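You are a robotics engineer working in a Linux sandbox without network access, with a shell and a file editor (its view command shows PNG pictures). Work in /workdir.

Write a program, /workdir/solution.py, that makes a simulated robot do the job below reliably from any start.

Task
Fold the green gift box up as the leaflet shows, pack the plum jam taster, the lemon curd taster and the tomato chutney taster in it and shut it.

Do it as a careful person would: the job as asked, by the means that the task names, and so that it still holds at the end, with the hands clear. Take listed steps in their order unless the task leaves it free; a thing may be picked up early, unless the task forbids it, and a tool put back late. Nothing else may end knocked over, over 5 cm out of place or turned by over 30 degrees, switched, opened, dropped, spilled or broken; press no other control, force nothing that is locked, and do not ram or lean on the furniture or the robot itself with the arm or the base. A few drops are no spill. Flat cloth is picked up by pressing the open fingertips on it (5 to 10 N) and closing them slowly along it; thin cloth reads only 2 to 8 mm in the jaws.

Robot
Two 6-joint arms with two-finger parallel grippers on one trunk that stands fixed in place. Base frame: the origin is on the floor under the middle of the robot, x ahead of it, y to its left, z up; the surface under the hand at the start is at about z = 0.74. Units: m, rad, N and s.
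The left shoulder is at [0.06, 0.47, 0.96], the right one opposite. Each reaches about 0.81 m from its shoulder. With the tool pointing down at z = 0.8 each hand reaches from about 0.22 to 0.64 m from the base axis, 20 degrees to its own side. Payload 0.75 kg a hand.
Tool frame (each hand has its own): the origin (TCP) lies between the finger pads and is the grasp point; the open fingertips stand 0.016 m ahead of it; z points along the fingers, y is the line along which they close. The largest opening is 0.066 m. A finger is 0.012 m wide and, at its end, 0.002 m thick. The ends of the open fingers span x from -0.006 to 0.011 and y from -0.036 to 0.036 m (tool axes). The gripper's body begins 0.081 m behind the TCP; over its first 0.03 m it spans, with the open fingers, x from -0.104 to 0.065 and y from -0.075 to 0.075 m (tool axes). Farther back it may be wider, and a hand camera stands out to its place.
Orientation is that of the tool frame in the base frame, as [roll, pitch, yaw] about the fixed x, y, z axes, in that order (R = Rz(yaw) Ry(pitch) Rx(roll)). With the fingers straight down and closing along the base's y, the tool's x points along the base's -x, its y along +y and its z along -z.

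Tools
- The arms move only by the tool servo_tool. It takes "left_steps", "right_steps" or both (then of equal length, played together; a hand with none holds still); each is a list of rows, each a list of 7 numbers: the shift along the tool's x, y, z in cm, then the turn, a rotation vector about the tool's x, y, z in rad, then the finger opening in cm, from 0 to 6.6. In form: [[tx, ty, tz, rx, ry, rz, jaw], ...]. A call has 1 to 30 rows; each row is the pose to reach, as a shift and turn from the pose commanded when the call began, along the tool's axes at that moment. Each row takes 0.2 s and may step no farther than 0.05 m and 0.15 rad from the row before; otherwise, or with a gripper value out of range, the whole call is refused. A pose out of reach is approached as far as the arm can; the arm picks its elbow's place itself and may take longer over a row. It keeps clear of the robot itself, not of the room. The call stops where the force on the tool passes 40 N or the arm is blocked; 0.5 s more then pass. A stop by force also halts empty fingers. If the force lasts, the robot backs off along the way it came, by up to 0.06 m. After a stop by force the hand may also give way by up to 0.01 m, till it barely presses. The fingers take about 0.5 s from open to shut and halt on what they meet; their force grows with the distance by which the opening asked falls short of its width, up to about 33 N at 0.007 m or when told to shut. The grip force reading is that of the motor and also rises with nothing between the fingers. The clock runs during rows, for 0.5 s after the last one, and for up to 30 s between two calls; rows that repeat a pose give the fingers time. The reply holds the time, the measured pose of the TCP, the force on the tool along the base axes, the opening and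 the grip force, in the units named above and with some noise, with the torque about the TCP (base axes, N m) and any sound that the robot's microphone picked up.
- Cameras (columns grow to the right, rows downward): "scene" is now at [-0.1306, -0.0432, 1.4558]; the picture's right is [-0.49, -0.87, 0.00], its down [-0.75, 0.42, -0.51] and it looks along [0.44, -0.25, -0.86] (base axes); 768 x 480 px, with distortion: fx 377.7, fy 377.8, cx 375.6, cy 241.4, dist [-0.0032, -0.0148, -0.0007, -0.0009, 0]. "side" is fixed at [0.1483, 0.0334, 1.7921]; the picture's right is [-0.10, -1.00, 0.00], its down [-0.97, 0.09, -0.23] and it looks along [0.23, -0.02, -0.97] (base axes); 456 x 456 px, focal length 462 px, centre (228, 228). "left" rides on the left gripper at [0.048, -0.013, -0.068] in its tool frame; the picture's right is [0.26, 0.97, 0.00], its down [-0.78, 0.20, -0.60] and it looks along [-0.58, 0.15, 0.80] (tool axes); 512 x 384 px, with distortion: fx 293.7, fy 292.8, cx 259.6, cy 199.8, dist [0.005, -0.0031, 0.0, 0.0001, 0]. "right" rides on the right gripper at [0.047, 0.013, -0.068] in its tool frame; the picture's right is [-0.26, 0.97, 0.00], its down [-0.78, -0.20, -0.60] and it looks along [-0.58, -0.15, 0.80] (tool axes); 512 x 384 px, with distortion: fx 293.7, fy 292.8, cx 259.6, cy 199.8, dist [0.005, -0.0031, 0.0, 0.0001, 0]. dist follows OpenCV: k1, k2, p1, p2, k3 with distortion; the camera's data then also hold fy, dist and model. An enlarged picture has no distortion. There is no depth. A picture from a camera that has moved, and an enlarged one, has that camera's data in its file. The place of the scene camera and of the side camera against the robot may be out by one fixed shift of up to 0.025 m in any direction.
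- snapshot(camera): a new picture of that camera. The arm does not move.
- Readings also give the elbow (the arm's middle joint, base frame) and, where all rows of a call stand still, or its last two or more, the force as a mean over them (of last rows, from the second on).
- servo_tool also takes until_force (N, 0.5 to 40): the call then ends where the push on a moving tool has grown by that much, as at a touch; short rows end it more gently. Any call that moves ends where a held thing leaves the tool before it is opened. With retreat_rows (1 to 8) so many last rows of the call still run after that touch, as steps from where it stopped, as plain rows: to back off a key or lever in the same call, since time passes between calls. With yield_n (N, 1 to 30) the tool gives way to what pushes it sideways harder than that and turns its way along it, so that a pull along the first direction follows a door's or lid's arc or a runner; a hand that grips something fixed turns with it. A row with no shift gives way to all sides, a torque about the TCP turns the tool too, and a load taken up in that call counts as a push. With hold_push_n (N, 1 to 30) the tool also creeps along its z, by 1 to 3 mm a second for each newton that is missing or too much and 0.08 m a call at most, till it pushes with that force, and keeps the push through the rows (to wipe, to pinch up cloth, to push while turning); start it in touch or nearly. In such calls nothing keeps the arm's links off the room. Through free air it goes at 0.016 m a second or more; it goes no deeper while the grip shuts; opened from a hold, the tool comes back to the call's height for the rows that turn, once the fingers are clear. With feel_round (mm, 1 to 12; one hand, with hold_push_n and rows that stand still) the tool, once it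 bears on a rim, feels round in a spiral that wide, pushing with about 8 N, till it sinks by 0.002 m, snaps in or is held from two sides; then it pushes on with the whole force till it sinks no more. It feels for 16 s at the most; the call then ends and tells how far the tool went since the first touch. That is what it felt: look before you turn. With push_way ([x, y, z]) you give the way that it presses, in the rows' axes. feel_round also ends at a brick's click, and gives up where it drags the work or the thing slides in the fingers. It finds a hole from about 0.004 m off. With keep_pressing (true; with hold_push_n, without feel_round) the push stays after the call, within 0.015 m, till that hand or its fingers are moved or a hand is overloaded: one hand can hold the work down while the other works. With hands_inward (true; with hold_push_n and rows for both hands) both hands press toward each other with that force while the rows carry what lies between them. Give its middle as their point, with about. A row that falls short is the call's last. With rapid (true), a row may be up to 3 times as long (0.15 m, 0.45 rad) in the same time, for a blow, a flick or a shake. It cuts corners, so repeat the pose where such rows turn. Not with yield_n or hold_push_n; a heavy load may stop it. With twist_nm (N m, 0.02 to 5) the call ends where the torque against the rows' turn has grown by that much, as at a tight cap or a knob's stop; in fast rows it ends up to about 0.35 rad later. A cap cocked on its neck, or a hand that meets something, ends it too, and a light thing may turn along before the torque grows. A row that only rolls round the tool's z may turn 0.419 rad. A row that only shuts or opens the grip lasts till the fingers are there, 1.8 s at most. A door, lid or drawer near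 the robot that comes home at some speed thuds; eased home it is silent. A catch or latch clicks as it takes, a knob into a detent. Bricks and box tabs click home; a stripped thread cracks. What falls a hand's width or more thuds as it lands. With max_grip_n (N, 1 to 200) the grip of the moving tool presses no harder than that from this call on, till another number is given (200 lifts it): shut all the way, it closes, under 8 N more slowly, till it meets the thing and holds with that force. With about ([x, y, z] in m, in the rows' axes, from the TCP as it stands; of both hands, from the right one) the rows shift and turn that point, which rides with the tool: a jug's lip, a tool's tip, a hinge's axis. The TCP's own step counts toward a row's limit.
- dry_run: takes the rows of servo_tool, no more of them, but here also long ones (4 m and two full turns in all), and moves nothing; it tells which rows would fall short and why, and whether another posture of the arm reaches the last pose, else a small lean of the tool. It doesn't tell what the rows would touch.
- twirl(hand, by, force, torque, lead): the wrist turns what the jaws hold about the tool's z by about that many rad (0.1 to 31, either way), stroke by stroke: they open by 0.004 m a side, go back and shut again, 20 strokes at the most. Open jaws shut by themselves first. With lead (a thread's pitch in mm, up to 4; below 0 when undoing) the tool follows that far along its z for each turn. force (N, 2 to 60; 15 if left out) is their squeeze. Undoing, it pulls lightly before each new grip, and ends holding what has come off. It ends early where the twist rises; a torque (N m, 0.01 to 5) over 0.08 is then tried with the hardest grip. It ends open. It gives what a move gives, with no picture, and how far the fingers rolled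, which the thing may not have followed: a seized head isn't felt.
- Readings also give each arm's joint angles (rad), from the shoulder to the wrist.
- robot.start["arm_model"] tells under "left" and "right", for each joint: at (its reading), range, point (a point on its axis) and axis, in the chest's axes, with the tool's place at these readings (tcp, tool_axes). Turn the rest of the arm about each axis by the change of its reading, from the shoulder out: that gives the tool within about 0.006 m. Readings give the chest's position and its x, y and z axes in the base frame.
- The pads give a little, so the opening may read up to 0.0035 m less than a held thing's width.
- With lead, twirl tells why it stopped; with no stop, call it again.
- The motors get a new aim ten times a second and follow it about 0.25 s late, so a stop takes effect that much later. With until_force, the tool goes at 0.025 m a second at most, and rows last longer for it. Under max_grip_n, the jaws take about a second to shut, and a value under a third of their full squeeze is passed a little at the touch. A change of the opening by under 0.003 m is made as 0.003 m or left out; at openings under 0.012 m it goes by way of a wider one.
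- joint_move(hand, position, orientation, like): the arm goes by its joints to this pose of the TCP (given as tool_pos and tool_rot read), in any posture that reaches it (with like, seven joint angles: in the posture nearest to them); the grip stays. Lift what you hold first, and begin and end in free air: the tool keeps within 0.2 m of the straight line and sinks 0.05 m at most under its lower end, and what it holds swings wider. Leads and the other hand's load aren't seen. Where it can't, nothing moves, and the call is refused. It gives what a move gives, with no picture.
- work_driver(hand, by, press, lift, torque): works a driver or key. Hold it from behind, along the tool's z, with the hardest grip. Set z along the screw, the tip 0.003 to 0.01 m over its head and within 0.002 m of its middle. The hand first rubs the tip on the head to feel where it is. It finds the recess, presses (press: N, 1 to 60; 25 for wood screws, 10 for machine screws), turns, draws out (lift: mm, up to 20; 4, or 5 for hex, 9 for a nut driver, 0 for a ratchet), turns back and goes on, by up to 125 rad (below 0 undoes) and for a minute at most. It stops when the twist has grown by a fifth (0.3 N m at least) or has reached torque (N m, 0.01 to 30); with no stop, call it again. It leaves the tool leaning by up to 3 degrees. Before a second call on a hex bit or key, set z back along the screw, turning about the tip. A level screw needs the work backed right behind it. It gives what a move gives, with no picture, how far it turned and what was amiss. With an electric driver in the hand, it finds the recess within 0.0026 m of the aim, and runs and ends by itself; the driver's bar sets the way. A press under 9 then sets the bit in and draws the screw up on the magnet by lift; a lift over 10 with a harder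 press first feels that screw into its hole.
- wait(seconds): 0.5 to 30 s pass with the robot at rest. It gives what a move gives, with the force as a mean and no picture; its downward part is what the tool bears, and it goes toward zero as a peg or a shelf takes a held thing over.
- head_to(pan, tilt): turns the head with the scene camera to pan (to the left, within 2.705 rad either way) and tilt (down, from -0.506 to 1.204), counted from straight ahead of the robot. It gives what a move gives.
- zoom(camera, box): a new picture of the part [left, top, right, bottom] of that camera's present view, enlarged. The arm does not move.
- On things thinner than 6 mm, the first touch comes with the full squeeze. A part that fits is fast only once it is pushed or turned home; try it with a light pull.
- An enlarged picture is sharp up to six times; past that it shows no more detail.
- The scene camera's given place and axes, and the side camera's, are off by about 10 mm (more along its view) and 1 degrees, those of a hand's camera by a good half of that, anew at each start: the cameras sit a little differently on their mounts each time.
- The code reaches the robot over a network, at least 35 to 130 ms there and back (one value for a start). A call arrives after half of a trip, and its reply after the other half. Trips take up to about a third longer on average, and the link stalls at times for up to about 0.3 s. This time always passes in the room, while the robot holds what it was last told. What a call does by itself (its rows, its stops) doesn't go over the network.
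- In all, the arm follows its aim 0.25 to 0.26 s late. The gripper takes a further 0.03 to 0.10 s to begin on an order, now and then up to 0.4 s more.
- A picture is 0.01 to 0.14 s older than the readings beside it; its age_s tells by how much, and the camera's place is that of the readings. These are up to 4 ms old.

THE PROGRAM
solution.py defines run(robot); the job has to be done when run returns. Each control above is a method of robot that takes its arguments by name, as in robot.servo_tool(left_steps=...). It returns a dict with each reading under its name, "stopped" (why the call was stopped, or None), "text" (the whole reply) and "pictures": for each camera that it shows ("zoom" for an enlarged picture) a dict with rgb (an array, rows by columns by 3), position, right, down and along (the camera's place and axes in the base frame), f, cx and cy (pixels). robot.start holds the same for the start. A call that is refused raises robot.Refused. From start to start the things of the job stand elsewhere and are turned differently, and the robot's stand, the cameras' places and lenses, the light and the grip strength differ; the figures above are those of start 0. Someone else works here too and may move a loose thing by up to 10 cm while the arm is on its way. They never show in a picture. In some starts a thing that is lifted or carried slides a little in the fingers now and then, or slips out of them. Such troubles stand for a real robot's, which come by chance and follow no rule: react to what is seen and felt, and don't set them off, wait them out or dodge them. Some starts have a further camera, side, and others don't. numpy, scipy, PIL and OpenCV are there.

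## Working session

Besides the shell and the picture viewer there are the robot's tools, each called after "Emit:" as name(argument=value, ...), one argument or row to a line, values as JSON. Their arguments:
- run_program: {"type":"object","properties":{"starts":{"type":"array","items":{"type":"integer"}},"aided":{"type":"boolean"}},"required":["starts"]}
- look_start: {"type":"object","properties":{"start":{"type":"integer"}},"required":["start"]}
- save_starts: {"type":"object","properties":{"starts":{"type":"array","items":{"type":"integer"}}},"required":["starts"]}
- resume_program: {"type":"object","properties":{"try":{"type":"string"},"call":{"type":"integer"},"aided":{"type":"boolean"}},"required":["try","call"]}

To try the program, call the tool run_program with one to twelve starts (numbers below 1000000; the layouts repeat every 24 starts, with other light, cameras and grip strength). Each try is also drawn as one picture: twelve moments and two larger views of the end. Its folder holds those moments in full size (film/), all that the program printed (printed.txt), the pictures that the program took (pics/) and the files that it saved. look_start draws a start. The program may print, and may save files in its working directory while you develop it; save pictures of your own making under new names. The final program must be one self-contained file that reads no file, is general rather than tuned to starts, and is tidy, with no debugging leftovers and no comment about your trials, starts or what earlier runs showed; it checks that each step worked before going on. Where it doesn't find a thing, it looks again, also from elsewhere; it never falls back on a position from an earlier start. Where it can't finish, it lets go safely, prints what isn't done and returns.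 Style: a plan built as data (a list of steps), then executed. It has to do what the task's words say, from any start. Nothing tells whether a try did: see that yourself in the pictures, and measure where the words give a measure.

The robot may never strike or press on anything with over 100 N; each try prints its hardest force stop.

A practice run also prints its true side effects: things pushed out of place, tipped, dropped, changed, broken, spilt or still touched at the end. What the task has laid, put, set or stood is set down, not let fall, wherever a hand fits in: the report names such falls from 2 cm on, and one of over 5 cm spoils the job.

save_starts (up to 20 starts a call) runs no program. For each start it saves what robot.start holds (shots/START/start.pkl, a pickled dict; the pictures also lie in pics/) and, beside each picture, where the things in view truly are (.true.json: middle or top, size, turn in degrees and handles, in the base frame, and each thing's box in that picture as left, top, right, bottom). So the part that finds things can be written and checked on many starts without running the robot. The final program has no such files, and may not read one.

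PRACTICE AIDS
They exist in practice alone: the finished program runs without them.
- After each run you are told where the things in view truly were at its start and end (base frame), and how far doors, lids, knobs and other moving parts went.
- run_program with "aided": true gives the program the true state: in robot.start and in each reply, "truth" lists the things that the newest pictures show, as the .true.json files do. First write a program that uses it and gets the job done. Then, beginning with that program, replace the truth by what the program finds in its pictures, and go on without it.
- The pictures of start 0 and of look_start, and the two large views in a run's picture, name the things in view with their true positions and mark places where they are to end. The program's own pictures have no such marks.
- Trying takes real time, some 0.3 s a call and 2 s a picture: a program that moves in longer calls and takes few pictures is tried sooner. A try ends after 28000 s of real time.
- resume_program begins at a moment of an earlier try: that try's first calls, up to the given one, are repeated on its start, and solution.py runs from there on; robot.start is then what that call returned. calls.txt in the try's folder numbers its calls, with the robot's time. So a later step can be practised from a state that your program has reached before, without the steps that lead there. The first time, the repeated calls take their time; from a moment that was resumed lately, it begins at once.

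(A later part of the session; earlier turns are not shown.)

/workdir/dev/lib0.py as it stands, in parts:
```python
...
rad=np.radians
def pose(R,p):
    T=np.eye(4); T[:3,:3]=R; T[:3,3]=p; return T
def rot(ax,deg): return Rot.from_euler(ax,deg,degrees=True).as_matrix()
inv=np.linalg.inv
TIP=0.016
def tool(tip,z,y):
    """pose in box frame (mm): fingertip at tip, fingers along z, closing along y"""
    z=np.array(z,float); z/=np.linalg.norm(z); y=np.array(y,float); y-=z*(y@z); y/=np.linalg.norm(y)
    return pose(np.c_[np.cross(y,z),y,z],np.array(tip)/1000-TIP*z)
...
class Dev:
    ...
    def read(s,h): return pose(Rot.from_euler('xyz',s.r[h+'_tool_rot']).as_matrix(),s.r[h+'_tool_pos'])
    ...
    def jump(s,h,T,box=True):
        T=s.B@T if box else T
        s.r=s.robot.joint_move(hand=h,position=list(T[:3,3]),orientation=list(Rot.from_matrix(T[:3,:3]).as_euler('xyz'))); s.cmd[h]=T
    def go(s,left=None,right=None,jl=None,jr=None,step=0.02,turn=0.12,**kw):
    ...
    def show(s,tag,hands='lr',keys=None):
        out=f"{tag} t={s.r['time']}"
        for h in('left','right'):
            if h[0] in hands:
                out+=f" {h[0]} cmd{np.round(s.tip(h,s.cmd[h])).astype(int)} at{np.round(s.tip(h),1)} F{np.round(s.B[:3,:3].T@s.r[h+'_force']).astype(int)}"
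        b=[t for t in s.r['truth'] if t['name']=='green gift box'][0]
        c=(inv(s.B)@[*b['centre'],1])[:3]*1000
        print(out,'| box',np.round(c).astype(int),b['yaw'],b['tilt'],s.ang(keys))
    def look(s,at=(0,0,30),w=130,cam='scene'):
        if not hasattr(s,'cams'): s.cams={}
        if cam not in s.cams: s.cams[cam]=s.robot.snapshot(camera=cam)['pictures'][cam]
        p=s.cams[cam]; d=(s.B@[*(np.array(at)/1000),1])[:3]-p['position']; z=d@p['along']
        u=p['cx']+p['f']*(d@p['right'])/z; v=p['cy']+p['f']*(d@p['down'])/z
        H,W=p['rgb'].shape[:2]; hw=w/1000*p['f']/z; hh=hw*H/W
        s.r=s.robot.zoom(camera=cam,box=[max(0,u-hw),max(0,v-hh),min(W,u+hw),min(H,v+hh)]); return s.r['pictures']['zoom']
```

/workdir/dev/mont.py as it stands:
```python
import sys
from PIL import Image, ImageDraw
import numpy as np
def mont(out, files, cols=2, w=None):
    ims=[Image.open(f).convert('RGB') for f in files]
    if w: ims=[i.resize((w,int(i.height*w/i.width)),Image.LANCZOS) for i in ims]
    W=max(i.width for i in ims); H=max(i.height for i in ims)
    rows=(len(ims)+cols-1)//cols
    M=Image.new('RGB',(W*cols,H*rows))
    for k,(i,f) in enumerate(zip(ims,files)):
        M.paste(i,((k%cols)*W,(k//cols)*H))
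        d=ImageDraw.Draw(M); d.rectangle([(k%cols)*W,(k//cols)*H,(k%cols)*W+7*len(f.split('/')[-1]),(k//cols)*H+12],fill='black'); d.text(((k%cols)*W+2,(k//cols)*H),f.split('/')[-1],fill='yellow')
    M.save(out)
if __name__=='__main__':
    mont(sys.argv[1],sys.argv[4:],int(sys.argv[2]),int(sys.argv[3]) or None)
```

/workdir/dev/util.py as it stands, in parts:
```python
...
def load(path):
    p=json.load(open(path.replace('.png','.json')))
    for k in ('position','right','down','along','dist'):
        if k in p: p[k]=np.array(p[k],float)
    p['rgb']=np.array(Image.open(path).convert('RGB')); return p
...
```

Emit:
run_program(
  starts=[2],
  aided=true,
)

```text
start 2: the program ran to its end; ended at 64 s after 36 calls; force stops 0; side effects: gift is still touched; picture: runs/006_start2/film.png
truly, at the start (base frame, m): green gift box middle [0.369, -0.008, 0.741], turned -120.0 degrees; plum jam taster middle [0.401, -0.341, 0.764], turned 73.0 degrees; green gift box inside top [0.373, -0.01, 0.743], turned -120.0 degrees; lemon curd taster middle [0.341, -0.323, 0.764], turned 73.0 degrees; tomato chutney taster middle [0.28, -0.305, 0.764], turned 73.0 degrees; green gift box front wall middle [0.292, 0.036, 0.741], turned to 0.0 degrees (shut 90.0, open 0.0); taster tray middle [0.341, -0.323, 0.746], turned 73.0 degrees; green gift box back wall middle [0.446, -0.053, 0.741], turned to -0.0 degrees (shut 90.0, open 0.0); green gift box left outer wall middle [0.432, 0.101, 0.741], turned to -0.0 degrees (shut 90.0, open 0.0); green gift box left front ear middle [0.35, 0.135, 0.741], turned to -0.0 degrees (shut 90.0, open 0.0); green gift box right outer wall middle [0.306, -0.118, 0.741], turned to -0.0 degrees (shut 90.0, open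 0.0); green gift box right front ear middle [0.236, -0.064, 0.741], turned to -0.0 degrees (shut 90.0, open 0.0); green gift box left wall top middle [0.45, 0.132, 0.741], turned to 0.0 degrees (shut 90.0, open 0.0); green gift box left back ear middle [0.502, 0.048, 0.741], turned to 0.0 degrees (shut 90.0, open 0.0); green gift box right back ear middle [0.388, -0.152, 0.741], turned to 0.0 degrees (shut 90.0, open 0.0); green gift box right wall top middle [0.289, -0.149, 0.741], turned to 0.0 degrees (shut 90.0, open 0.0)
truly, at the end (base frame, m): green gift box middle [0.375, 0.003, 0.741], turned -121.0 degrees; plum jam taster middle [0.401, -0.341, 0.764], turned 73.0 degrees; green gift box inside top [0.379, 0.001, 0.743], turned -121.0 degrees; lemon curd taster middle [0.341, -0.323, 0.764], turned 73.0 degrees; tomato chutney taster middle [0.28, -0.305, 0.764], turned 73.0 degrees; green gift box right outer wall middle [0.311, -0.106, 0.742], turned to 0.0 degrees (shut 90.0, open 0.0); green gift box front wall middle [0.299, 0.048, 0.742], turned to 0.6 degrees (shut 90.0, open 0.0); green gift box right back ear middle [0.392, -0.141, 0.742], turned to 0.0 degrees (shut 90.0, open 0.0); green gift box back wall middle [0.452, -0.043, 0.742], turned to 0.0 degrees (shut 90.0, open 0.0); green gift box right wall top middle [0.293, -0.137, 0.742], turned to -0.0 degrees (shut 90.0, open 0.0); green gift box right front ear middle [0.241, -0.052, 0.742], turned to 0.0 degrees (shut 90.0, open 0.0); green gift box left front ear middle [0.358, 0.146, 0.742], turned to 0.0 degrees (shut 90.0, open 0.0); green gift box right inner wall middle [0.275, -0.167, 0.742], turned to -0.0 degrees (shut 90.0, open 0.0); green gift box right lid wing middle [0.473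, -0.179, 0.742], turned to 0.0 degrees (shut 90.0, open 0.0); green gift box lid middle [0.527, -0.087, 0.742], turned to -0.0 degrees (shut 90.0, open 0.0); green gift box left outer wall middle [0.439, 0.111, 0.742], turned to 0.0 degrees (shut 90.0, open 0.0)
truly, parts that move: green gift box front wall turns from 90 (shut) to 0 (open) degrees: 0 at the start, 0 to 3.8 on the way, 0.6 at the end; green gift box back wall turns from 90 (shut) to 0 (open) degrees: -0 at the start, -0 to -0 on the way, 0 at the end; green gift box left outer wall turns from 90 (shut) to 0 (open) degrees: -0 at the start, -0 to 0.1 on the way, 0 at the end; green gift box left front ear turns from 90 (shut) to 0 (open) degrees: -0 at the start, -0 to -0 on the way, 0 at the end; green gift box right outer wall turns from 90 (shut) to 0 (open) degrees: -0 at the start, -0 to -0 on the way, 0 at the end; green gift box right front ear turns from 90 (shut) to 0 (open) degrees: -0 at the start, -0 to -0 on the way, 0 at the end; green gift box left wall top turns from 90 (shut) to 0 (open) degrees: 0 at the start, 0 to 0 on the way, -0 at the end; green gift box left back ear turns from 90 (shut) to 0 (open) degrees: 0 at the start, 0 to 0 on the way, 0 at the end
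pin t=7.0 r cmd[ 10 -40   5] at[ 14.3 -42.3   7. ] F[ 0 -3  6] | box [0 1 1] -120.0 0 
pin t=7.9 r cmd[ 10 -40   0] at[ 15.  -39.5   7.5] F[ 0 -7 13] | box [-1  3  1] -120.0 0 
pin t=8.7 r cmd[ 10 -40  -5] at[ 15.3 -36.3   7.8] F[ 0 -9 19] | box [-1  6  1] -120.0 0 
pin t=9.4 r cmd[ 10 -40 -10] at[ 15.9 -32.9   7.9] F[  0 -13  24] | box [-1 10  1] -120.0 0 
down t=14.0 l cmd[-135   45    5] at[-129.3   44.5   13. ] F[1 1 2] | box [-2 11  1] -120.0 0 
down t=14.8 l cmd[-135   45    0] at[-130.    44.9    7. ] F[-1  0  1] | box [-2 11  1] -120.0 0 
down t=15.5 l cmd[-135   45   -4] at[-130.3   45.2    2.2] F[-1  0  1] | box [-2 11  1] -120.0 0 
in t=16.5 l cmd[-130   45   -3] at[-129.9   44.7    1.1] F[-4  1  1] | box [-1 11  1] -120.0 0 
in t=17.3 l cmd[-125   45   -3] at[-126.1   43.2    1.5] F[-3  2  1] | box [-1 11  1] -120.0 0 
in t=18.1 l cmd[-120   45   -3] at[-1.244e+02  4.260e+01 -1.000e-01] F[-6  3  2] | box [-1 11  1] -120.0 0 
in t=18.8 l cmd[-116   45   -3] at[-1.242e+02  4.240e+01 -1.000e-01] F[-10   3   6] | box [-1 11  1] -120.0 0 
in t=19.6 l cmd[-112   45   -3] at[-1.242e+02  4.240e+01 -1.000e-01] F[-14   6   9] | box [-1 11  1] -120.0 0 
arc5 t=20.7 l cmd[-112   45    3] at[-124.    42.6    0. ] F[-9  4  1] | box [-1 11  1] -120.0 0 
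arc10 t=21.6 l cmd[-112   45    8] at[-123.6   42.9    0.9] F[-7  1 -1] | box [-1 11  1] -120.0 0 fw=1
arc15 t=22.6 l cmd[-111   45   12] at[-123.4   43.     2.5] F[-6  1 -2] | box [-1 11  1] -120.0 0 fw=2
arc20 t=23.6 l cmd[-109   45   17] at[-123.3   43.7    4.4] F[-4  0 -4] | box [ 0 12  1] -120.0 0 fw=4
arc30 t=24.9 l cmd[-105   45   26] at[-112.1   46.1   18.4] F[ 0  0 -2] | box [ 0 12  1] -121.0 0 fw=1
arc45 t=26.2 l cmd[-96  45  38] at[-102.5   45.8   29. ] F[-1 -1 -2] | box [ 0 12  1] -121.0 0 fw=1
arc60 t=27.6 l cmd[-84  45  46] at[-88.8  44.   44. ] F[-2  0  0] | box [ 0 12  1] -121.0 0 fw=1
arc75 t=29.1 l cmd[-71  45  52] at[-74.3  42.8  55.5] F[-5  2  0] | box [ 0 12  1] -121.0 0 fw=1
arc90 t=30.4 l cmd[-56  45  54] at[-59.8  42.7  57.4] F[-5  2  0] | box [ 0 12  1] -121.0 0 fw=1
rel t=31.8 l cmd[-130   45   70] at[-128.6   45.4   66.2] F[ 4 -3 -1] | box [ 0 12  1] -121.0 0 fw=1
wait t=42.4 | box [ 0 12  1] -121.0 0 fw=1
wait t=53.0 | box [ 0 13  1] -121.0 0 fw=1
wait t=63.6 | box [ 0 13  1] -121.0 0 fw=1
```

```bash
cd /workdir/dev; cat > e2.py <<'EOF'
def fing(tip,z,y,jaw):
    """fingertip of the +y finger (inner edge) at tip"""
    T=tool(tip,z,y); T[:3,3]-=T[:3,1]*jaw/200; return T
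def run(robot):
    d=Dev(robot)
    robot.head_to(pan=0.1,tilt=1.0)
    zr=(0,0.3,-0.95); yr=(0,0.8,0.6)
    d.go(right=tool((10,-40,120),zr,yr),jr=0,step=0.04)
    d.go(right=tool((10,-40,20),zr,yr))
    d.go(right=tool((10,-42,-5),zr,yr)); d.show('pin','r')
    th=rad(55); zl=(0,-np.sin(th),-np.cos(th)); yl=(0,1,0)
    L=lambda v,z,u=-85: fing((u,v,z),zl,yl,6.6)
    def sh(t):
        T=inv(d.B)@d.read('left'); print('   finger',np.round(1000*(T[:3,3]+TIP*T[:3,2]+T[:3,1]*d.r['left_width']/2),1),end=' '); d.show(t,'l')
    d.go(left=L(160,100),jl=6.6,step=0.04)
    d.go(left=L(160,20))
    for z in(0,-5,-10): d.go(left=L(160,z)); sh(f'down{z}')
    d.look((-60,100,20),150)
    for v in(145,140,135,130): d.go(left=L(v,-5),step=0.005); sh(f'in{v}')
    d.look((-60,100,20),150)
    for v,z in((128,3),(126,8),(124,12),(120,14),(110,14),(100,12),(80,12),(70,12)):
        d.go(left=L(v,z),step=0.004); sh(f'up{v},{z}')
        if v in(120,70): d.look((-60,100,20),150)
EOF
cat lib0.py e2.py > ../solution.py
```

```text
(no output)
```

Emit:
run_program(
  starts=[2],
  aided=true,
)

```text
start 2: the program ran to its end; ended at 26 s after 26 calls; force stops 0; side effects: gift is still touched; gift left front ear is still touched; picture: runs/007_start2/film.png
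truly, at the start (base frame, m): green gift box middle [0.369, -0.008, 0.741], turned -120.0 degrees; plum jam taster middle [0.401, -0.341, 0.764], turned 73.0 degrees; green gift box inside top [0.373, -0.01, 0.743], turned -120.0 degrees; lemon curd taster middle [0.341, -0.323, 0.764], turned 73.0 degrees; tomato chutney taster middle [0.28, -0.305, 0.764], turned 73.0 degrees; green gift box front wall middle [0.292, 0.036, 0.741], turned to 0.0 degrees (shut 90.0, open 0.0); taster tray middle [0.341, -0.323, 0.746], turned 73.0 degrees; green gift box back wall middle [0.446, -0.053, 0.741], turned to -0.0 degrees (shut 90.0, open 0.0); green gift box left outer wall middle [0.432, 0.101, 0.741], turned to -0.0 degrees (shut 90.0, open 0.0); green gift box left front ear middle [0.35, 0.135, 0.741], turned to -0.0 degrees (shut 90.0, open 0.0); green gift box right outer wall middle [0.306, -0.118, 0.741], turned to -0.0 degrees (shut 90.0, open 0.0); green gift box right front ear middle [0.236, -0.064, 0.741], turned to -0.0 degrees (shut 90.0, open 0.0); green gift box left wall top middle [0.45, 0.132, 0.741], turned to 0.0 degrees (shut 90.0, open 0.0); green gift box left back ear middle [0.502, 0.048, 0.741], turned to 0.0 degrees (shut 90.0, open 0.0); green gift box right back ear middle [0.388, -0.152, 0.741], turned to 0.0 degrees (shut 90.0, open 0.0); green gift box right wall top middle [0.289, -0.149, 0.741], turned to 0.0 degrees (shut 90.0, open 0.0)
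truly, at the end (base frame, m): green gift box middle [0.365, -0.042, 0.741], turned -111.0 degrees; plum jam taster middle [0.403, -0.348, 0.764], turned 77.0 degrees; green gift box inside top [0.369, -0.043, 0.743], turned -111.0 degrees; lemon curd taster middle [0.342, -0.333, 0.764], turned 77.0 degrees; tomato chutney taster middle [0.28, -0.318, 0.764], turned 76.0 degrees; green gift box left front ear middle [0.325, 0.097, 0.742], turned to 0.1 degrees (shut 90.0, open 0.0); green gift box left outer wall middle [0.41, 0.076, 0.741], turned to 0.0 degrees (shut 90.0, open 0.0); green gift box front wall middle [0.282, -0.01, 0.742], turned to 0.0 degrees (shut 90.0, open 0.0); green gift box left wall top middle [0.423, 0.109, 0.742], turned to -0.0 degrees (shut 90.0, open 0.0); green gift box back wall middle [0.448, -0.074, 0.741], turned to 0.0 degrees (shut 90.0, open 0.0); green gift box left inner wall middle [0.436, 0.142, 0.742], turned to 0.0 degrees (shut 90.0, open 0.0); green gift box right outer wall middle [0.319, -0.159, 0.742], turned to 0.1 degrees (shut 90.0, open 0.0); green gift box right front ear middle [0.242, -0.117, 0.742], turned to 0.0 degrees (shut 90.0, open 0.0); green gift box right back ear middle [0.405, -0.181, 0.742], turned to 0.0 degrees (shut 90.0, open 0.0); green gift box right wall top middle [0.307, -0.193, 0.742], turned to 0.1 degrees (shut 90.0, open 0.0); green gift box left back ear middle [0.488, 0.034, 0.742], turned to 0.0 degrees (shut 90.0, open 0.0)
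truly, parts that move: green gift box front wall turns from 90 (shut) to 0 (open) degrees: 0 at the start, 0 to 0 on the way, 0 at the end; green gift box back wall turns from 90 (shut) to 0 (open) degrees: -0 at the start, -0 to -0 on the way, 0 at the end; green gift box left outer wall turns from 90 (shut) to 0 (open) degrees: -0 at the start, -0 to -0 on the way, 0 at the end; green gift box left front ear turns from 90 (shut) to 0 (open) degrees: -0 at the start, -0 to 1.8 on the way, 0.1 at the end; green gift box right outer wall turns from 90 (shut) to 0 (open) degrees: -0 at the start, -0 to 0.1 on the way, 0.1 at the end; green gift box right front ear turns from 90 (shut) to 0 (open) degrees: -0 at the start, -0 to -0 on the way, 0 at the end; green gift box left wall top turns from 90 (shut) to 0 (open) degrees: 0 at the start, 0 to 0 on the way, -0 at the end; green gift box left back ear turns from 90 (shut) to 0 (open) degrees: 0 at the start, 0 to 0 on the way, 0 at the end
pin t=6.7 r cmd[ 10 -42  -5] at[ 14.8 -39.5   1.7] F[-1 -2  8] | box [0 1 1] -120.0 0 
   finger [-85.7 157.    5.5] down0 t=11.4 l cmd[-85 141  27] at[-85.9 138.5  32.6] F[-7  1  5] | box [0 1 1] -120.0 0 
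   finger [-85.6 157.1   5.5] down-5 t=12.2 l cmd[-85 141  22] at[-85.7 139.3  32.1] F[-9  4 14] | box [0 1 1] -120.0 0 
   finger [-85.5 157.1   5.5] down-10 t=13.1 l cmd[-85 141  17] at[-85.6 139.7  31.8] F[-13   5  21] | box [0 1 1] -120.0 0 
   finger [-85.4 157.1   5.4] in145 t=14.7 l cmd[-85 126  22] at[-85.1 139.5  31.8] F[-12  12  19] | box [0 1 1] -120.0 0 
   finger [-82.9 156.2   5.4] in140 t=15.4 l cmd[-85 121  22] at[-82.5 138.5  31.9] F[-12  12  20] | box [0 1 1] -120.0 0 
   finger [-80.8 155.4   5.4] in135 t=16.2 l cmd[-85 116  22] at[-80.4 137.4  32. ] F[-11  13  19] | box [0 1 1] -120.0 0 
   finger [-76.7 152.    5.4] in130 t=17.0 l cmd[-85 111  22] at[-76.2 133.8  32.1] F[-7 12 15] | box [0 1 1] -120.0 0 
   finger [-77.2 139.9   4.9] up128,3 t=18.2 l cmd[-85 109  30] at[-77.1 121.   32.1] F[2 6 2] | box [-1  0  1] -117.0 0 
   finger [-77.7 139.7   4.9] up126,8 t=19.2 l cmd[-85 107  35] at[-77.3 120.9  32.1] F[ 3  7 -1] | box [-1  0  1] -117.0 0 
   finger [-79.3 139.3   6.8] up124,12 t=20.2 l cmd[-85 105  39] at[-78.6 120.4  33.9] F[ 2  8 -2] | box [-1  0  1] -117.0 0 lfe=1
   finger [-79.3 139.    7.8] up120,14 t=21.2 l cmd[-85 101  41] at[-78.5 120.   34.8] F[ 1  9 -3] | box [-1  0  1] -117.0 0 lfe=2
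   finger [-79.3 135.5   7.2] up110,14 t=22.4 l cmd[-85  91  41] at[-78.2 116.3  34.1] F[ 1 11 -3] | box [ 0 -2  1] -116.0 0 lfe=1
   finger [-78.7 124.    7.4] up100,12 t=23.6 l cmd[-85  81  39] at[-77.7 104.9  34.3] F[-1  9 -1] | box [  5 -11   1] -114.0 0 lfe=1
   finger [-77.6 109.4   6.7] up80,12 t=25.2 l cmd[-85  61  39] at[-76.5  90.1  33.6] F[-3 11 -2] | box [ 11 -23   1] -112.0 0 
   finger [-77.3 100.4   6.6] up70,12 t=26.4 l cmd[-85  51  39] at[-76.2  81.1  33.5] F[-2 12 -2] | box [ 13 -31   1] -111.0 0
```

```bash
cd /workdir; ls runs/007_start2/pics/*zoom.png;  python3 dev/mont.py pics/a.png 2 0 runs/007_start2/pics/*zoom.png
```

```text
runs/007_start2/pics/013_zoom.png
runs/007_start2/pics/018_zoom.png
runs/007_start2/pics/024_zoom.png
runs/007_start2/pics/030_zoom.png
```

View /workdir/pics/a.png

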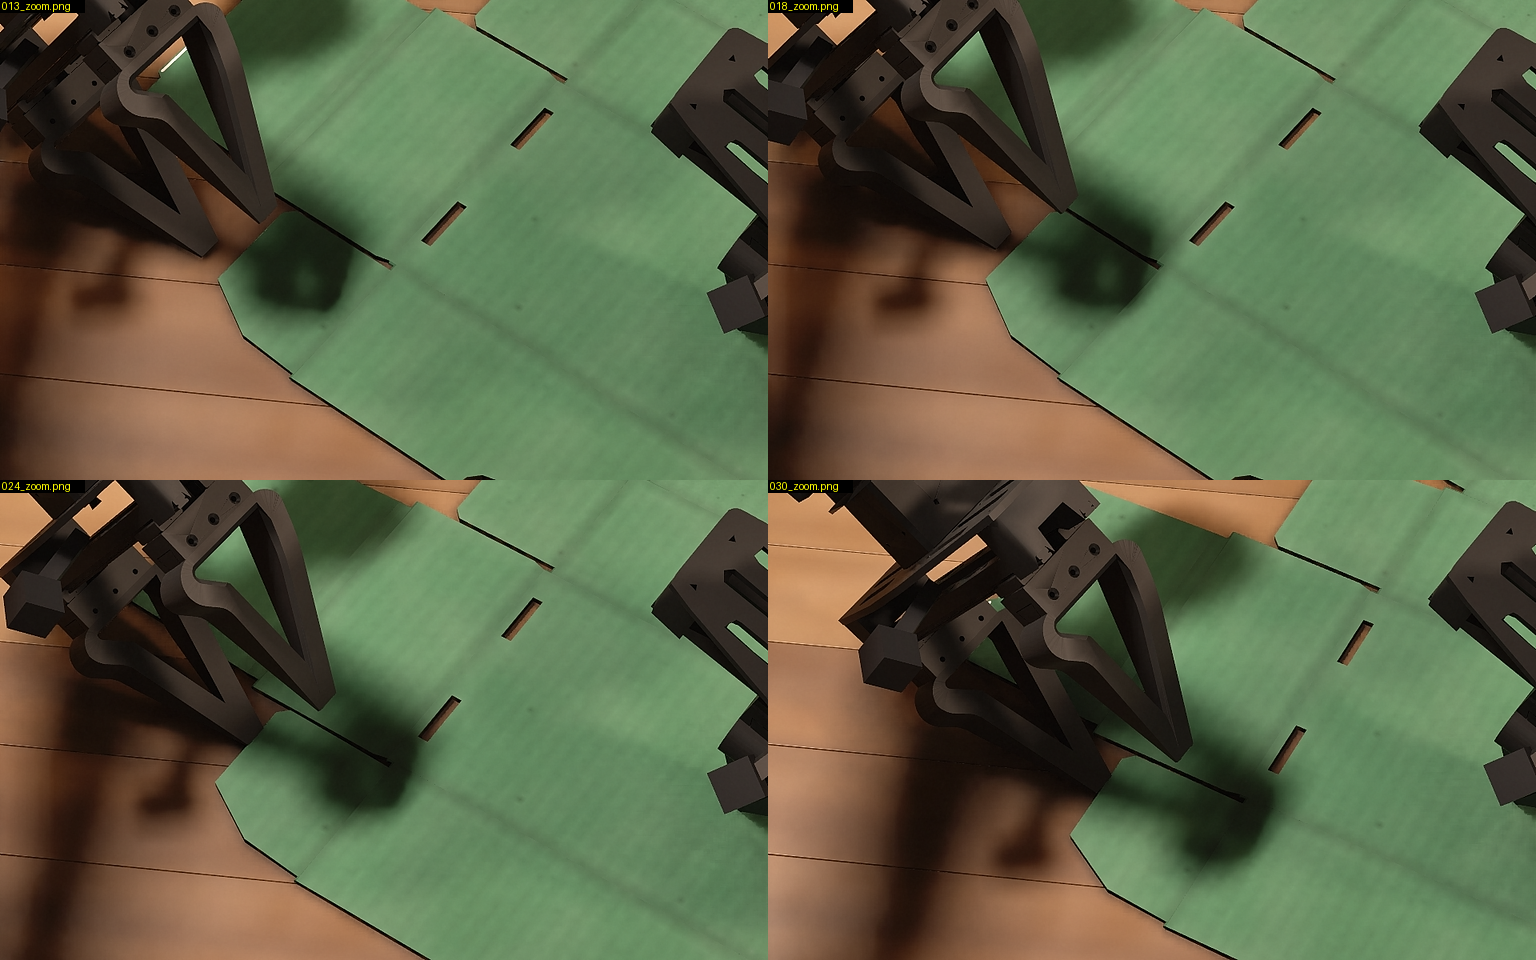

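```bash
cd /workdir/dev; cat > e3.py <<'EOF'
def run(robot):
    d=Dev(robot); log=[]; rng=np.random.default_rng(0)
    def rec(tag,pic=None):
        r={k:v for k,v in d.r.items() if k not in('pictures','text','truth','arm_model')}
        log.append(dict(tag=tag,r=r,cmd={h:d.cmd[h].copy() for h in d.cmd},pic=pic))
    robot.head_to(pan=0.1,tilt=1.0)
    park={'left':pose(rot('y',180),[0.3,0.45,1.05]),'right':pose(rot('y',180),[0.3,-0.45,1.05])}
    for h in park: d.jump(h,park[h],box=False)
    rec('scene',d.look((80,0,0),330))
    for h,sg in(('left',1),('right',-1)):
        for k,(tip,th,az,roll) in enumerate([((-100,0,150),0,0,0),((-100,0,90),0,0,0),((-100,20,120),30,0,0),((-60,60,100),55,0,0),((-60,40,120),30,0,60),((-60,40,120),30,0,-60),((0,60,120),20,60,90),((0,80,120),40,-30,40),((60,0,120),20,90,0),((100,0,120),0,0,-90),((-100,0,150),0,0,0)]):
            z=np.array([np.sin(rad(th))*np.sin(rad(az)),-sg*np.sin(rad(th))*np.cos(rad(az)),-np.cos(rad(th))])
            T=tool((tip[0],sg*tip[1],tip[2]),z,(0,1,0))@pose(rot('z',sg*roll),[0,0,0])
            d.go(**{h:T},step=0.04,turn=0.14); rec('move')
            d.r=robot.snapshot(camera=h); rec('pic',d.r['pictures'][h])
            if k in(1,3):
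                for ax in range(3):
                    for dd in(4,8,14,20,16,12,6,0):
                        S=T.copy(); S[ax,3]+=dd/1000; d.go(**{h:S}); rec('step')
                    d.r=robot.snapshot(camera=h); rec('pic',d.r['pictures'][h])
        d.jump(h,park[h],box=False); rec('jump')
    pickle.dump(dict(log=log,B=d.B,model=robot.start['arm_model']),open('log.pkl','wb'))
EOF
cat lib0.py e3.py > ../solution.py
```

```text
(no output)
```

Emit:
run_program(
  starts=[0,23],
  aided=true,
)

```text
start 0: the program ran to its end; ended at 143 s after 159 calls; force stops 0; side effects: none; picture: runs/008_start0/film.png
truly, at the start (base frame, m): green gift box middle [0.322, 0.047, 0.741], turned -105.0 degrees; plum jam taster middle [0.404, -0.336, 0.764], turned 13.0 degrees; green gift box inside top [0.326, 0.046, 0.743], turned -105.0 degrees; lemon curd taster middle [0.39, -0.274, 0.764], turned 13.0 degrees; tomato chutney taster middle [0.376, -0.213, 0.764], turned 13.0 degrees; green gift box back wall middle [0.408, 0.024, 0.741], turned to -0.0 degrees (shut 90.0, open 0.0); green gift box right back ear middle [0.377, -0.087, 0.741], turned to 0.0 degrees (shut 90.0, open 0.0); green gift box right outer wall middle [0.29, -0.075, 0.741], turned to -0.0 degrees (shut 90.0, open 0.0); taster tray middle [0.39, -0.274, 0.746], turned 13.0 degrees; green gift box right wall top middle [0.281, -0.11, 0.741], turned to 0.0 degrees (shut 90.0, open 0.0); green gift box front wall middle [0.236, 0.069, 0.741], turned to 0.0 degrees (shut 90.0, open 0.0); green gift box lid middle [0.493, 0.002, 0.741], turned to -0.0 degrees (shut 90.0, open 0.0); green gift box right front ear middle [0.208, -0.042, 0.741], turned to -0.0 degrees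 (shut 90.0, open 0.0); green gift box right lid wing middle [0.466, -0.1, 0.741], turned to 0.0 degrees (shut 90.0, open 0.0); green gift box right inner wall middle [0.272, -0.144, 0.741], turned to 0.0 degrees (shut 90.0, open 0.0); green gift box left back ear middle [0.436, 0.136, 0.741], turned to 0.0 degrees (shut 90.0, open 0.0)
truly, at the end (base frame, m): green gift box middle [0.322, 0.047, 0.741], turned -105.0 degrees; plum jam taster middle [0.404, -0.336, 0.764], turned 13.0 degrees; green gift box inside top [0.326, 0.046, 0.743], turned -105.0 degrees; lemon curd taster middle [0.39, -0.274, 0.764], turned 13.0 degrees; tomato chutney taster middle [0.376, -0.213, 0.764], turned 13.0 degrees; taster tray middle [0.39, -0.274, 0.746], turned 13.0 degrees; green gift box left inner wall middle [0.372, 0.238, 0.741], turned to 0.0 degrees (shut 90.0, open 0.0); green gift box left wall top middle [0.363, 0.203, 0.741], turned to 0.0 degrees (shut 90.0, open 0.0); green gift box left front ear middle [0.266, 0.18, 0.741], turned to -0.0 degrees (shut 90.0, open 0.0); green gift box left outer wall middle [0.354, 0.169, 0.741], turned to -0.0 degrees (shut 90.0, open 0.0); green gift box right inner wall middle [0.272, -0.144, 0.741], turned to 0.0 degrees (shut 90.0, open 0.0)
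truly, parts that move: green gift box back wall turns from 90 (shut) to 0 (open) degrees: -0 at the start, -0 to -0 on the way, -0 at the end; green gift box right back ear turns from 90 (shut) to 0 (open) degrees: 0 at the start, 0 to 0 on the way, 0 at the end; green gift box right outer wall turns from 90 (shut) to 0 (open) degrees: -0 at the start, -0 to -0 on the way, -0 at the end; green gift box right wall top turns from 90 (shut) to 0 (open) degrees: 0 at the start, 0 to 0 on the way, 0 at the end; green gift box front wall turns from 90 (shut) to 0 (open) degrees: 0 at the start, 0 to 0 on the way, 0 at the end; green gift box lid turns from 90 (shut) to 0 (open) degrees: -0 at the start, -0 to -0 on the way, -0 at the end; green gift box right front ear turns from 90 (shut) to 0 (open) degrees: -0 at the start, -0 to -0 on the way, -0 at the end; green gift box right lid wing turns from 90 (shut) to 0 (open) degrees: 0 at the start, 0 to 0 on the way, 0 at the end

start 23: the program ran to its end; ended at 146 s after 159 calls; force stops 0; side effects: none; picture: runs/008_start23/film.png
truly, at the start (base frame, m): green gift box middle [0.353, 0.077, 0.741], turned -74.0 degrees; plum jam taster middle [0.374, -0.285, 0.764], turned -74.0 degrees; green gift box inside top [0.357, 0.078, 0.743], turned -74.0 degrees; lemon curd taster middle [0.434, -0.267, 0.764], turned -74.0 degrees; tomato chutney taster middle [0.495, -0.25, 0.764], turned -74.0 degrees; green gift box front wall middle [0.267, 0.053, 0.741], turned to 0.0 degrees (shut 90.0, open 0.0); green gift box back wall middle [0.439, 0.101, 0.741], turned to -0.0 degrees (shut 90.0, open 0.0); green gift box left outer wall middle [0.319, 0.198, 0.741], turned to -0.0 degrees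 (shut 90.0, open 0.0); green gift box left front ear middle [0.237, 0.164, 0.741], turned to -0.0 degrees (shut 90.0, open 0.0); green gift box left back ear middle [0.406, 0.211, 0.741], turned to 0.0 degrees (shut 90.0, open 0.0); green gift box right outer wall middle [0.386, -0.044, 0.741], turned to -0.0 degrees (shut 90.0, open 0.0); green gift box left wall top middle [0.309, 0.233, 0.741], turned to 0.0 degrees (shut 90.0, open 0.0); green gift box right front ear middle [0.299, -0.057, 0.741], turned to -0.0 degrees (shut 90.0, open 0.0); green gift box right back ear middle [0.468, -0.01, 0.741], turned to 0.0 degrees (shut 90.0, open 0.0); green gift box right wall top middle [0.396, -0.079, 0.741], turned to 0.0 degrees (shut 90.0, open 0.0); green gift box left inner wall middle [0.3, 0.267, 0.741], turned to 0.0 degrees (shut 90.0, open 0.0)
truly, at the end (base frame, m): green gift box middle [0.353, 0.077, 0.741], turned -74.0 degrees; plum jam taster middle [0.374, -0.285, 0.764], turned -74.0 degrees; green gift box inside top [0.357, 0.078, 0.743], turned -74.0 degrees; lemon curd taster middle [0.434, -0.267, 0.764], turned -74.0 degrees; tomato chutney taster middle [0.495, -0.25, 0.764], turned -74.0 degrees; green gift box left inner wall middle [0.3, 0.267, 0.741], turned to 0.0 degrees (shut 90.0, open 0.0); green gift box left wall top middle [0.309, 0.233, 0.741], turned to 0.0 degrees (shut 90.0, open 0.0); taster tray middle [0.434, -0.267, 0.746], turned -74.0 degrees; green gift box left outer wall middle [0.319, 0.198, 0.741], turned to -0.0 degrees (shut 90.0, open 0.0); green gift box left back ear middle [0.406, 0.211, 0.741], turned to 0.0 degrees (shut 90.0, open 0.0); green gift box left front ear middle [0.237, 0.164, 0.741], turned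 to -0.0 degrees (shut 90.0, open 0.0); green gift box left lid wing middle [0.494, 0.226, 0.741], turned to 0.0 degrees (shut 90.0, open 0.0)
truly, parts that move: green gift box front wall turns from 90 (shut) to 0 (open) degrees: 0 at the start, 0 to 0 on the way, 0 at the end; green gift box back wall turns from 90 (shut) to 0 (open) degrees: -0 at the start, -0 to -0 on the way, -0 at the end; green gift box left outer wall turns from 90 (shut) to 0 (open) degrees: -0 at the start, -0 to -0 on the way, -0 at the end; green gift box left front ear turns from 90 (shut) to 0 (open) degrees: -0 at the start, -0 to -0 on the way, -0 at the end; green gift box left back ear turns from 90 (shut) to 0 (open) degrees: 0 at the start, 0 to 0 on the way, 0 at the end; green gift box right outer wall turns from 90 (shut) to 0 (open) degrees: -0 at the start, -0 to -0 on the way, -0 at the end; green gift box left wall top turns from 90 (shut) to 0 (open) degrees: 0 at the start, 0 to 0 on the way, 0 at the end; green gift box right front ear turns from 90 (shut) to 0 (open) degrees: -0 at the start, -0 to -0 on the way, -0 at the end
```

```bash
cd /workdir/dev; ls ../runs/008_start0 | head; cat > kin0.py <<'EOF'
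import numpy as np
from scipy.spatial.transform import Rotation as Rot
J=[0,1,3,4,5,6]
def pose(R,p):
    T=np.eye(4); T[:3,:3]=R; T[:3,3]=p; return T
class Chain:
    def __init__(s,m):
        s.q0=np.array(m['at'])[J]; s.lim=np.array(m['range'])[J]
        s.pt=np.array(m['point'])[J]+[0,0,0.96]; s.ax=np.array(m['axis'])[J]; s.ax/=np.linalg.norm(s.ax,axis=1)[:,None]
        R=Rot.from_matrix(np.array(m['tool_axes']).T).as_matrix()
        s.T0=pose(R,np.array(m['tcp'])+[0,0,0.96])
    def fk(s,q,jac=False):
        T=np.eye(4); A=[];P=[]
        for a,p,d in zip(s.ax,s.pt,q-s.q0):
            A.append(T[:3,:3]@a); P.append(T[:3,:3]@p+T[:3,3])
            R=Rot.from_rotvec(a*d).as_matrix(); T=T@pose(R,p-R@p)
        T=T@s.T0
        if not jac: return T
        A=np.array(A);P=np.array(P)
        return T,np.vstack([np.cross(A,T[:3,3]-P).T,A.T])
    def ik(s,T,q):
        q=q.copy()
        for i in range(50):
            F,Jm=s.fk(q,True); e=np.r_[T[:3,3]-F[:3,3],Rot.from_matrix(T[:3,:3]@F[:3,:3].T).as_rotvec()]
            if np.abs(e).max()<1e-6: break
            dq=np.linalg.solve(Jm.T@Jm+1e-5*np.eye(6),Jm.T@e); q+=dq*min(1,0.3/np.abs(dq).max())
        return q
EOF
cat > t3.py <<'EOF'
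import pickle
from kin0 import *
np.set_printoptions(linewidth=200,suppress=True,precision=1)
for run in('008_start0',):
  D=pickle.load(open(f'../runs/{run}/log.pkl','rb'))
  for h in('left','right'):
    c=Chain(D['model'][h]); prev=None; E=[]; n=0
    for L in D['log']:
        r=L['r']; q=np.array(r[h+'_joint angles'])[J]
        T=pose(Rot.from_euler('xyz',r[h+'_tool_rot']).as_matrix(),r[h+'_tool_pos'])
        F,Jm=c.fk(q,True); E.append(np.r_[F[:3,3]-T[:3,3],Rot.from_matrix(F[:3,:3]@T[:3,:3].T).as_rotvec()]*1000)
        qc=c.ik(L['cmd'][h],q); qm=c.ik(T,q)
        if prev is not None and np.abs(qc-prev).max()>1e-4 and h=='left' and n<40:
            tau=Jm.T@np.r_[r[h+'_force'],r[h+'_ft_torque']]; n+=1
            print(L['tag'],'dq',np.round((qc-prev)*1000).astype(int),'err',(qc-qm)*1000,'tau',np.round(tau*10),'xyz',(T[:3,3]-L['cmd'][h][:3,3])*1000)
        prev=qc
    print(h,np.mean(E,0),np.std(E,0))
EOF
python3 t3.py
```

```text
calls.txt
film
film.png
log.pkl
pics
printed.txt
solution.pyTraceback (most recent call last):
  File "/workdir/dev/t3.py", line 9, in <module>
    r=L['r']; q=np.array(r[h+'_joint angles'])[J]
                         ~^^^^^^^^^^^^^^^^^^^
KeyError: 'left_joint angles'
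```

```bash
cd /workdir/dev; python3 - <<'EOF'
import pickle
D=pickle.load(open('../runs/008_start0/log.pkl','rb'))
for L in D['log'][:3]: print(L['tag'],list(L['r'].keys()))
EOF
sed -i "s/        r=L\['r'\]; q=/        r=L['r']\n        if h+'_joint angles' not in r: continue\n        q=/" t3.py; python3 t3.py; ls -la --time-style=full-iso ../runs/008_start0/{solution.py,log.pkl,film.png} ../runs/008_start23/{solution.py,log.pkl,film.png}
```

```text
scene ['stopped', '2.72 times; it has an f, cx and cy of its own']
move ['stopped', 'time', 'left_tool_pos', 'left_tool_rot', 'left_force', 'left_ft_torque', 'left_width', 'left_gripper_force', 'left_joint angles', 'left_elbow', 'right_tool_pos', 'right_tool_rot', 'right_force', 'right_ft_torque', 'right_width', 'right_gripper_force', 'right_joint angles', 'right_elbow', "left joints allow a turn about the tool's z of", 'chest position', 'chest axes', 'head pan, tilt']
pic ['stopped', 'taken']
move dq [   0   93   76    0 -169    0] err [ 2.4 -5.9  1.7  0.8 -4.9  0.8] tau [ 2. -2. -2. -0. -1. -1.] xyz [ 0.7  1.4 -2.1]
step dq [ -7   7 -12   0   5  -7] err [ -4.3  -8.  -10.3  -0.7  -0.6  -6. ] tau [ 1.  2. 11.  1.  7.  0.] xyz [-3.7  3.7 -6. ]
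step dq [ -7   7 -12   0   5  -7] err [ -5.4  -7.4 -12.4   0.1   0.1  -8.6] tau [1. 1. 8. 1. 5. 0.] xyz [-4.2  4.  -6.3]
step dq [-11  10 -18   0   8 -11] err [ -4.7  -5.1 -16.6   0.4   2.   -8.1] tau [ 1. -0. 12.  0.  8.  0.] xyz [-4.3  4.8 -6.4]
step dq [-11  11 -18   0   8 -11] err [ -3.3  -6.9 -13.8  -1.1  -0.3  -5.8] tau [-0.  5. 15.  0.  7.  0.] xyz [-3.9  4.6 -6.5]
step dq [ 7 -7 12  0 -5  7] err [  3.2 -13.7  -1.9   0.3  -0.5  -0.1] tau [-1. -5. -7. -1. -3. -1.] xyz [ 0.3  2.8 -6.5]
step dq [ 7 -7 12  0 -5  7] err [  2.3 -20.7  -0.2   0.1  -1.5  -0.8] tau [-1.  0. -7. -1. -5. -0.] xyz [-0.2  3.  -9.1]
step dq [ 11 -10  18   0  -7  11] err [  3.1 -30.5  -0.2  -1.4  -1.7   2.9] tau [  4.   2. -11.   1.  -8.  -0.] xyz [ -0.6   4.2 -13.2]
step dq [ 11 -10  17   0  -7  11] err [  4.6 -26.1  -2.3   0.   -2.8   1.7] tau [  0.   0. -11.  -0.  -7.  -0.] xyz [  0.1   4.9 -11.7]
step dq [-6 -9 15  0 -6 -6] err [ -1.  -27.3  -1.3   0.   -2.5  -4. ] tau [  1.   0. -13.   0.  -8.  -0.] xyz [ -2.    3.8 -11.9]
step dq [-6 -9 15  0 -6 -6] err [ -4.9 -26.4  -2.7   0.1  -1.9  -7.9] tau [  0.   3. -10.  -0.  -7.   0.] xyz [ -3.7   3.4 -11.8]
step dq [ -9 -13  22   0  -9  -9] err [ -3.4 -29.4  -0.5  -1.    0.4  -5.8] tau [-1.  2. -8.  0. -6.  0.] xyz [ -2.9   2.7 -12.4]
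step dq [ -9 -13  21   0  -9  -9] err [ -4.2 -29.2  -1.9   0.8   0.   -7.6] tau [ -1.   1. -10.  -1.  -7.   0.] xyz [ -3.2   3.2 -12.5]
step dq [  6   8 -14   0   6   6] err [  1.9 -20.  -16.9   0.8   5.9  -1.6] tau [-3.  6.  2. -2. -1. -0.] xyz [ -2.2   7.3 -12.4]
step dq [  6   8 -14   0   6   6] err [  3.5 -12.3 -17.   -0.3   4.    0.6] tau [-3.  6. 10. -1.  5.  0.] xyz [-1.5  6.9 -9.3]
step dq [  9  13 -22   0   9   9] err [  3.   -6.5 -16.8   0.2   3.6  -0.3] tau [-2.  1. 12. -2.  7. -1.] xyz [-1.3  6.2 -6.9]
step dq [  9  13 -22   0   9   9] err [  4.6  -5.9 -15.6   0.    1.8   1.5] tau [-0.  2. 13. -1.  7. -0.] xyz [-0.5  6.3 -6.4]
step dq [ 0 -7 -4  0 11  0] err [  4.8 -14.2 -12.2  -0.9   1.1   0.2] tau [-1.  5. 11. -1.  5. -1.] xyz [-0.5  6.1 -9.1]
step dq [ 0 -7 -4  0 11  0] err [  3.5 -21.4 -13.   -0.1   3.4  -1.4] tau [-4.  5.  8. -2.  3. -1.] xyz [ -1.1   6.5 -12.4]
step dq [  0 -10  -6   0  17   0] err [  3.4 -31.4 -14.8  -0.9   4.5  -0.9] tau [-0.  4.  5. -1.  1. -0.] xyz [ -1.8   7.7 -17.1]
step dq [  0 -10  -7   0  17   0] err [  4.1 -33.7 -12.2  -0.9   4.2  -0.2] tau [-6. 13. 11. -3.  2. -0.] xyz [ -1.2   7.  -17.5]
step dq [  0   7   5   0 -11   0] err [  3.2 -28.2  -5.3   0.9  -1.9  -2.1] tau [ 0.  8.  2. -0. -1. -0.] xyz [ -0.6   5.4 -13.4]
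step dq [  0   7   4   0 -11   0] err [  3.6 -20.4  -2.5  -0.4   0.5   0.7] tau [-1. -3. -8. -0. -4. -0.] xyz [ 0.2  3.3 -9.4]
step dq [  0  10   6   0 -16   0] err [  3.2 -10.1  -9.9  -0.3   3.9   0.2] tau [ 2. -2. -7.  0. -4. -0.] xyz [-0.3  4.1 -6.8]
step dq [  0  11   6   0 -16   0] err [ 3.  -4.5 -4.3  0.8 -0.3 -0.6] tau [-1. -9. -6. -1. -1. -0.] xyz [ 0.5  2.5 -3. ]
move dq [-233 -246  391  718 -366 -776] err [ -2.4 -27.9   2.3   7.6  -3.9  -2.7] tau [ -2.  -1. -12.   2.  -6.   0.] xyz [ -2.3   2.  -11. ]
move dq [ -350   184   115   755   260 -1016] err [-3.6 -8.7 -0.6  1.1 11.4  5.3] tau [-1. -7. -5.  2.  1.  0.] xyz [-0.7  0.6 -4.9]
step dq [ -4   7 -15  -9   3   9] err [ -7.   -8.5 -14.7  -9.2   7.1  14.5] tau [ 6. -2.  5. -2.  4.  0.] xyz [-5.7  1.6 -6.4]
step dq [ -4   7 -15  -9   3   9] err [ -7.5  -8.2 -17.4 -10.8   7.4  16.3] tau [ 8. -3.  7. -2.  6. -0.] xyz [-6.5  1.8 -6.8]
step dq [ -6  11 -22 -13   4  14] err [ -2.4  -7.6 -16.1  -6.6   5.8  14.1] tau [ 1. -4.  6. -2.  3. -0.] xyz [-5.   2.9 -6.5]
step dq [ -6  11 -23 -13   5  14] err [ -1.7  -6.4 -16.2  -5.    5.4  12.6] tau [ 6. -1.  7. -2.  4. -0.] xyz [-4.9  3.  -6.2]
step dq [ 4 -7 15  9 -3 -9] err [  1.8 -14.4  -0.4   1.9   2.4   2.3] tau [-2. -0. -5.  2. -2.  0.] xyz [-0.7  1.7 -6.1]
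step dq [ 4 -7 15  9 -3 -9] err [  4.2 -22.2   2.1   1.3   1.8   1.5] tau [-8.  2. -8.  2. -5.  0.] xyz [ 0.   2.2 -8.4]
step dq [  6 -11  22  14  -4 -14] err [  4.1 -29.    0.9  -1.8   2.9   3.5] tau [-6.  3. -6.  2. -5. -0.] xyz [ -0.6   2.6 -11. ]
step dq [  6 -11  22  14  -4 -14] err [  4.3 -28.6  -0.5  -2.3   2.6   6. ] tau [-7.  5. -6.  2. -6.  0.] xyz [ -0.9   2.9 -10.9]
step dq [-12  -2   5  -8   6  -4] err [ -2.  -28.1  -0.4  -6.6   5.8   6.1] tau [-3.  4. -6.  3. -5.  0.] xyz [ -2.    1.2 -10.7]
step dq [-12  -2   5  -8   6  -4] err [ -2.  -28.8   2.1  -4.9   5.9   3.6] tau [-3.  6. -6.  3. -6.  1.] xyz [ -1.4   0.8 -10.5]
step dq [-18  -3   7 -12   9  -6] err [ -4.5 -25.6   2.5  -1.2   5.4  -3.2] tau [-5.  2. -8.  4. -5.  1.] xyz [-2.3  0.2 -9.4]
step dq [-18  -3   6 -12   9  -6] err [ -2.9 -22.2  -0.9  -1.3   6.   -3.3] tau [-2.  6. -4.  2. -5.  1.] xyz [-2.4  1.  -8.8]
step dq [12  2 -4  8 -6  4] err [  6.5 -19.6  -5.8   6.2   0.4   0.4] tau [-2.  5. -2.  0. -3. -0.] xyz [-2.3  4.3 -8.7]
left [ 0.1 -0.1  0.   0.1 -0.3 -0.1] [0.3 0.2 0.3 1.  1.1 1. ]
right [-0.   0.1 -0.   0.   0.1  0.2] [0.4 0.3 0.3 0.9 1.1 1. ]
-rw-r--r-- 1 agent agent  1545883 1970-01-01 00:00:00.000000000 +0000 ../runs/008_start0/film.png
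-rw-r--r-- 1 agent agent 21358416 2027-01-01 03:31:52.098594277 +0000 ../runs/008_start0/log.pkl
-rw-r--r-- 1 agent agent     5713 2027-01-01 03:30:10.034056791 +0000 ../runs/008_start0/solution.py
-rw-r--r-- 1 agent agent  1541603 1970-01-01 00:00:00.000000000 +0000 ../runs/008_start23/film.png
-rw-r--r-- 1 agent agent 21358282 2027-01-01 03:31:55.822594455 +0000 ../runs/008_start23/log.pkl
-rw-r--r-- 1 agent agent     5713 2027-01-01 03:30:10.121730132 +0000 ../runs/008_start23/solution.py
```

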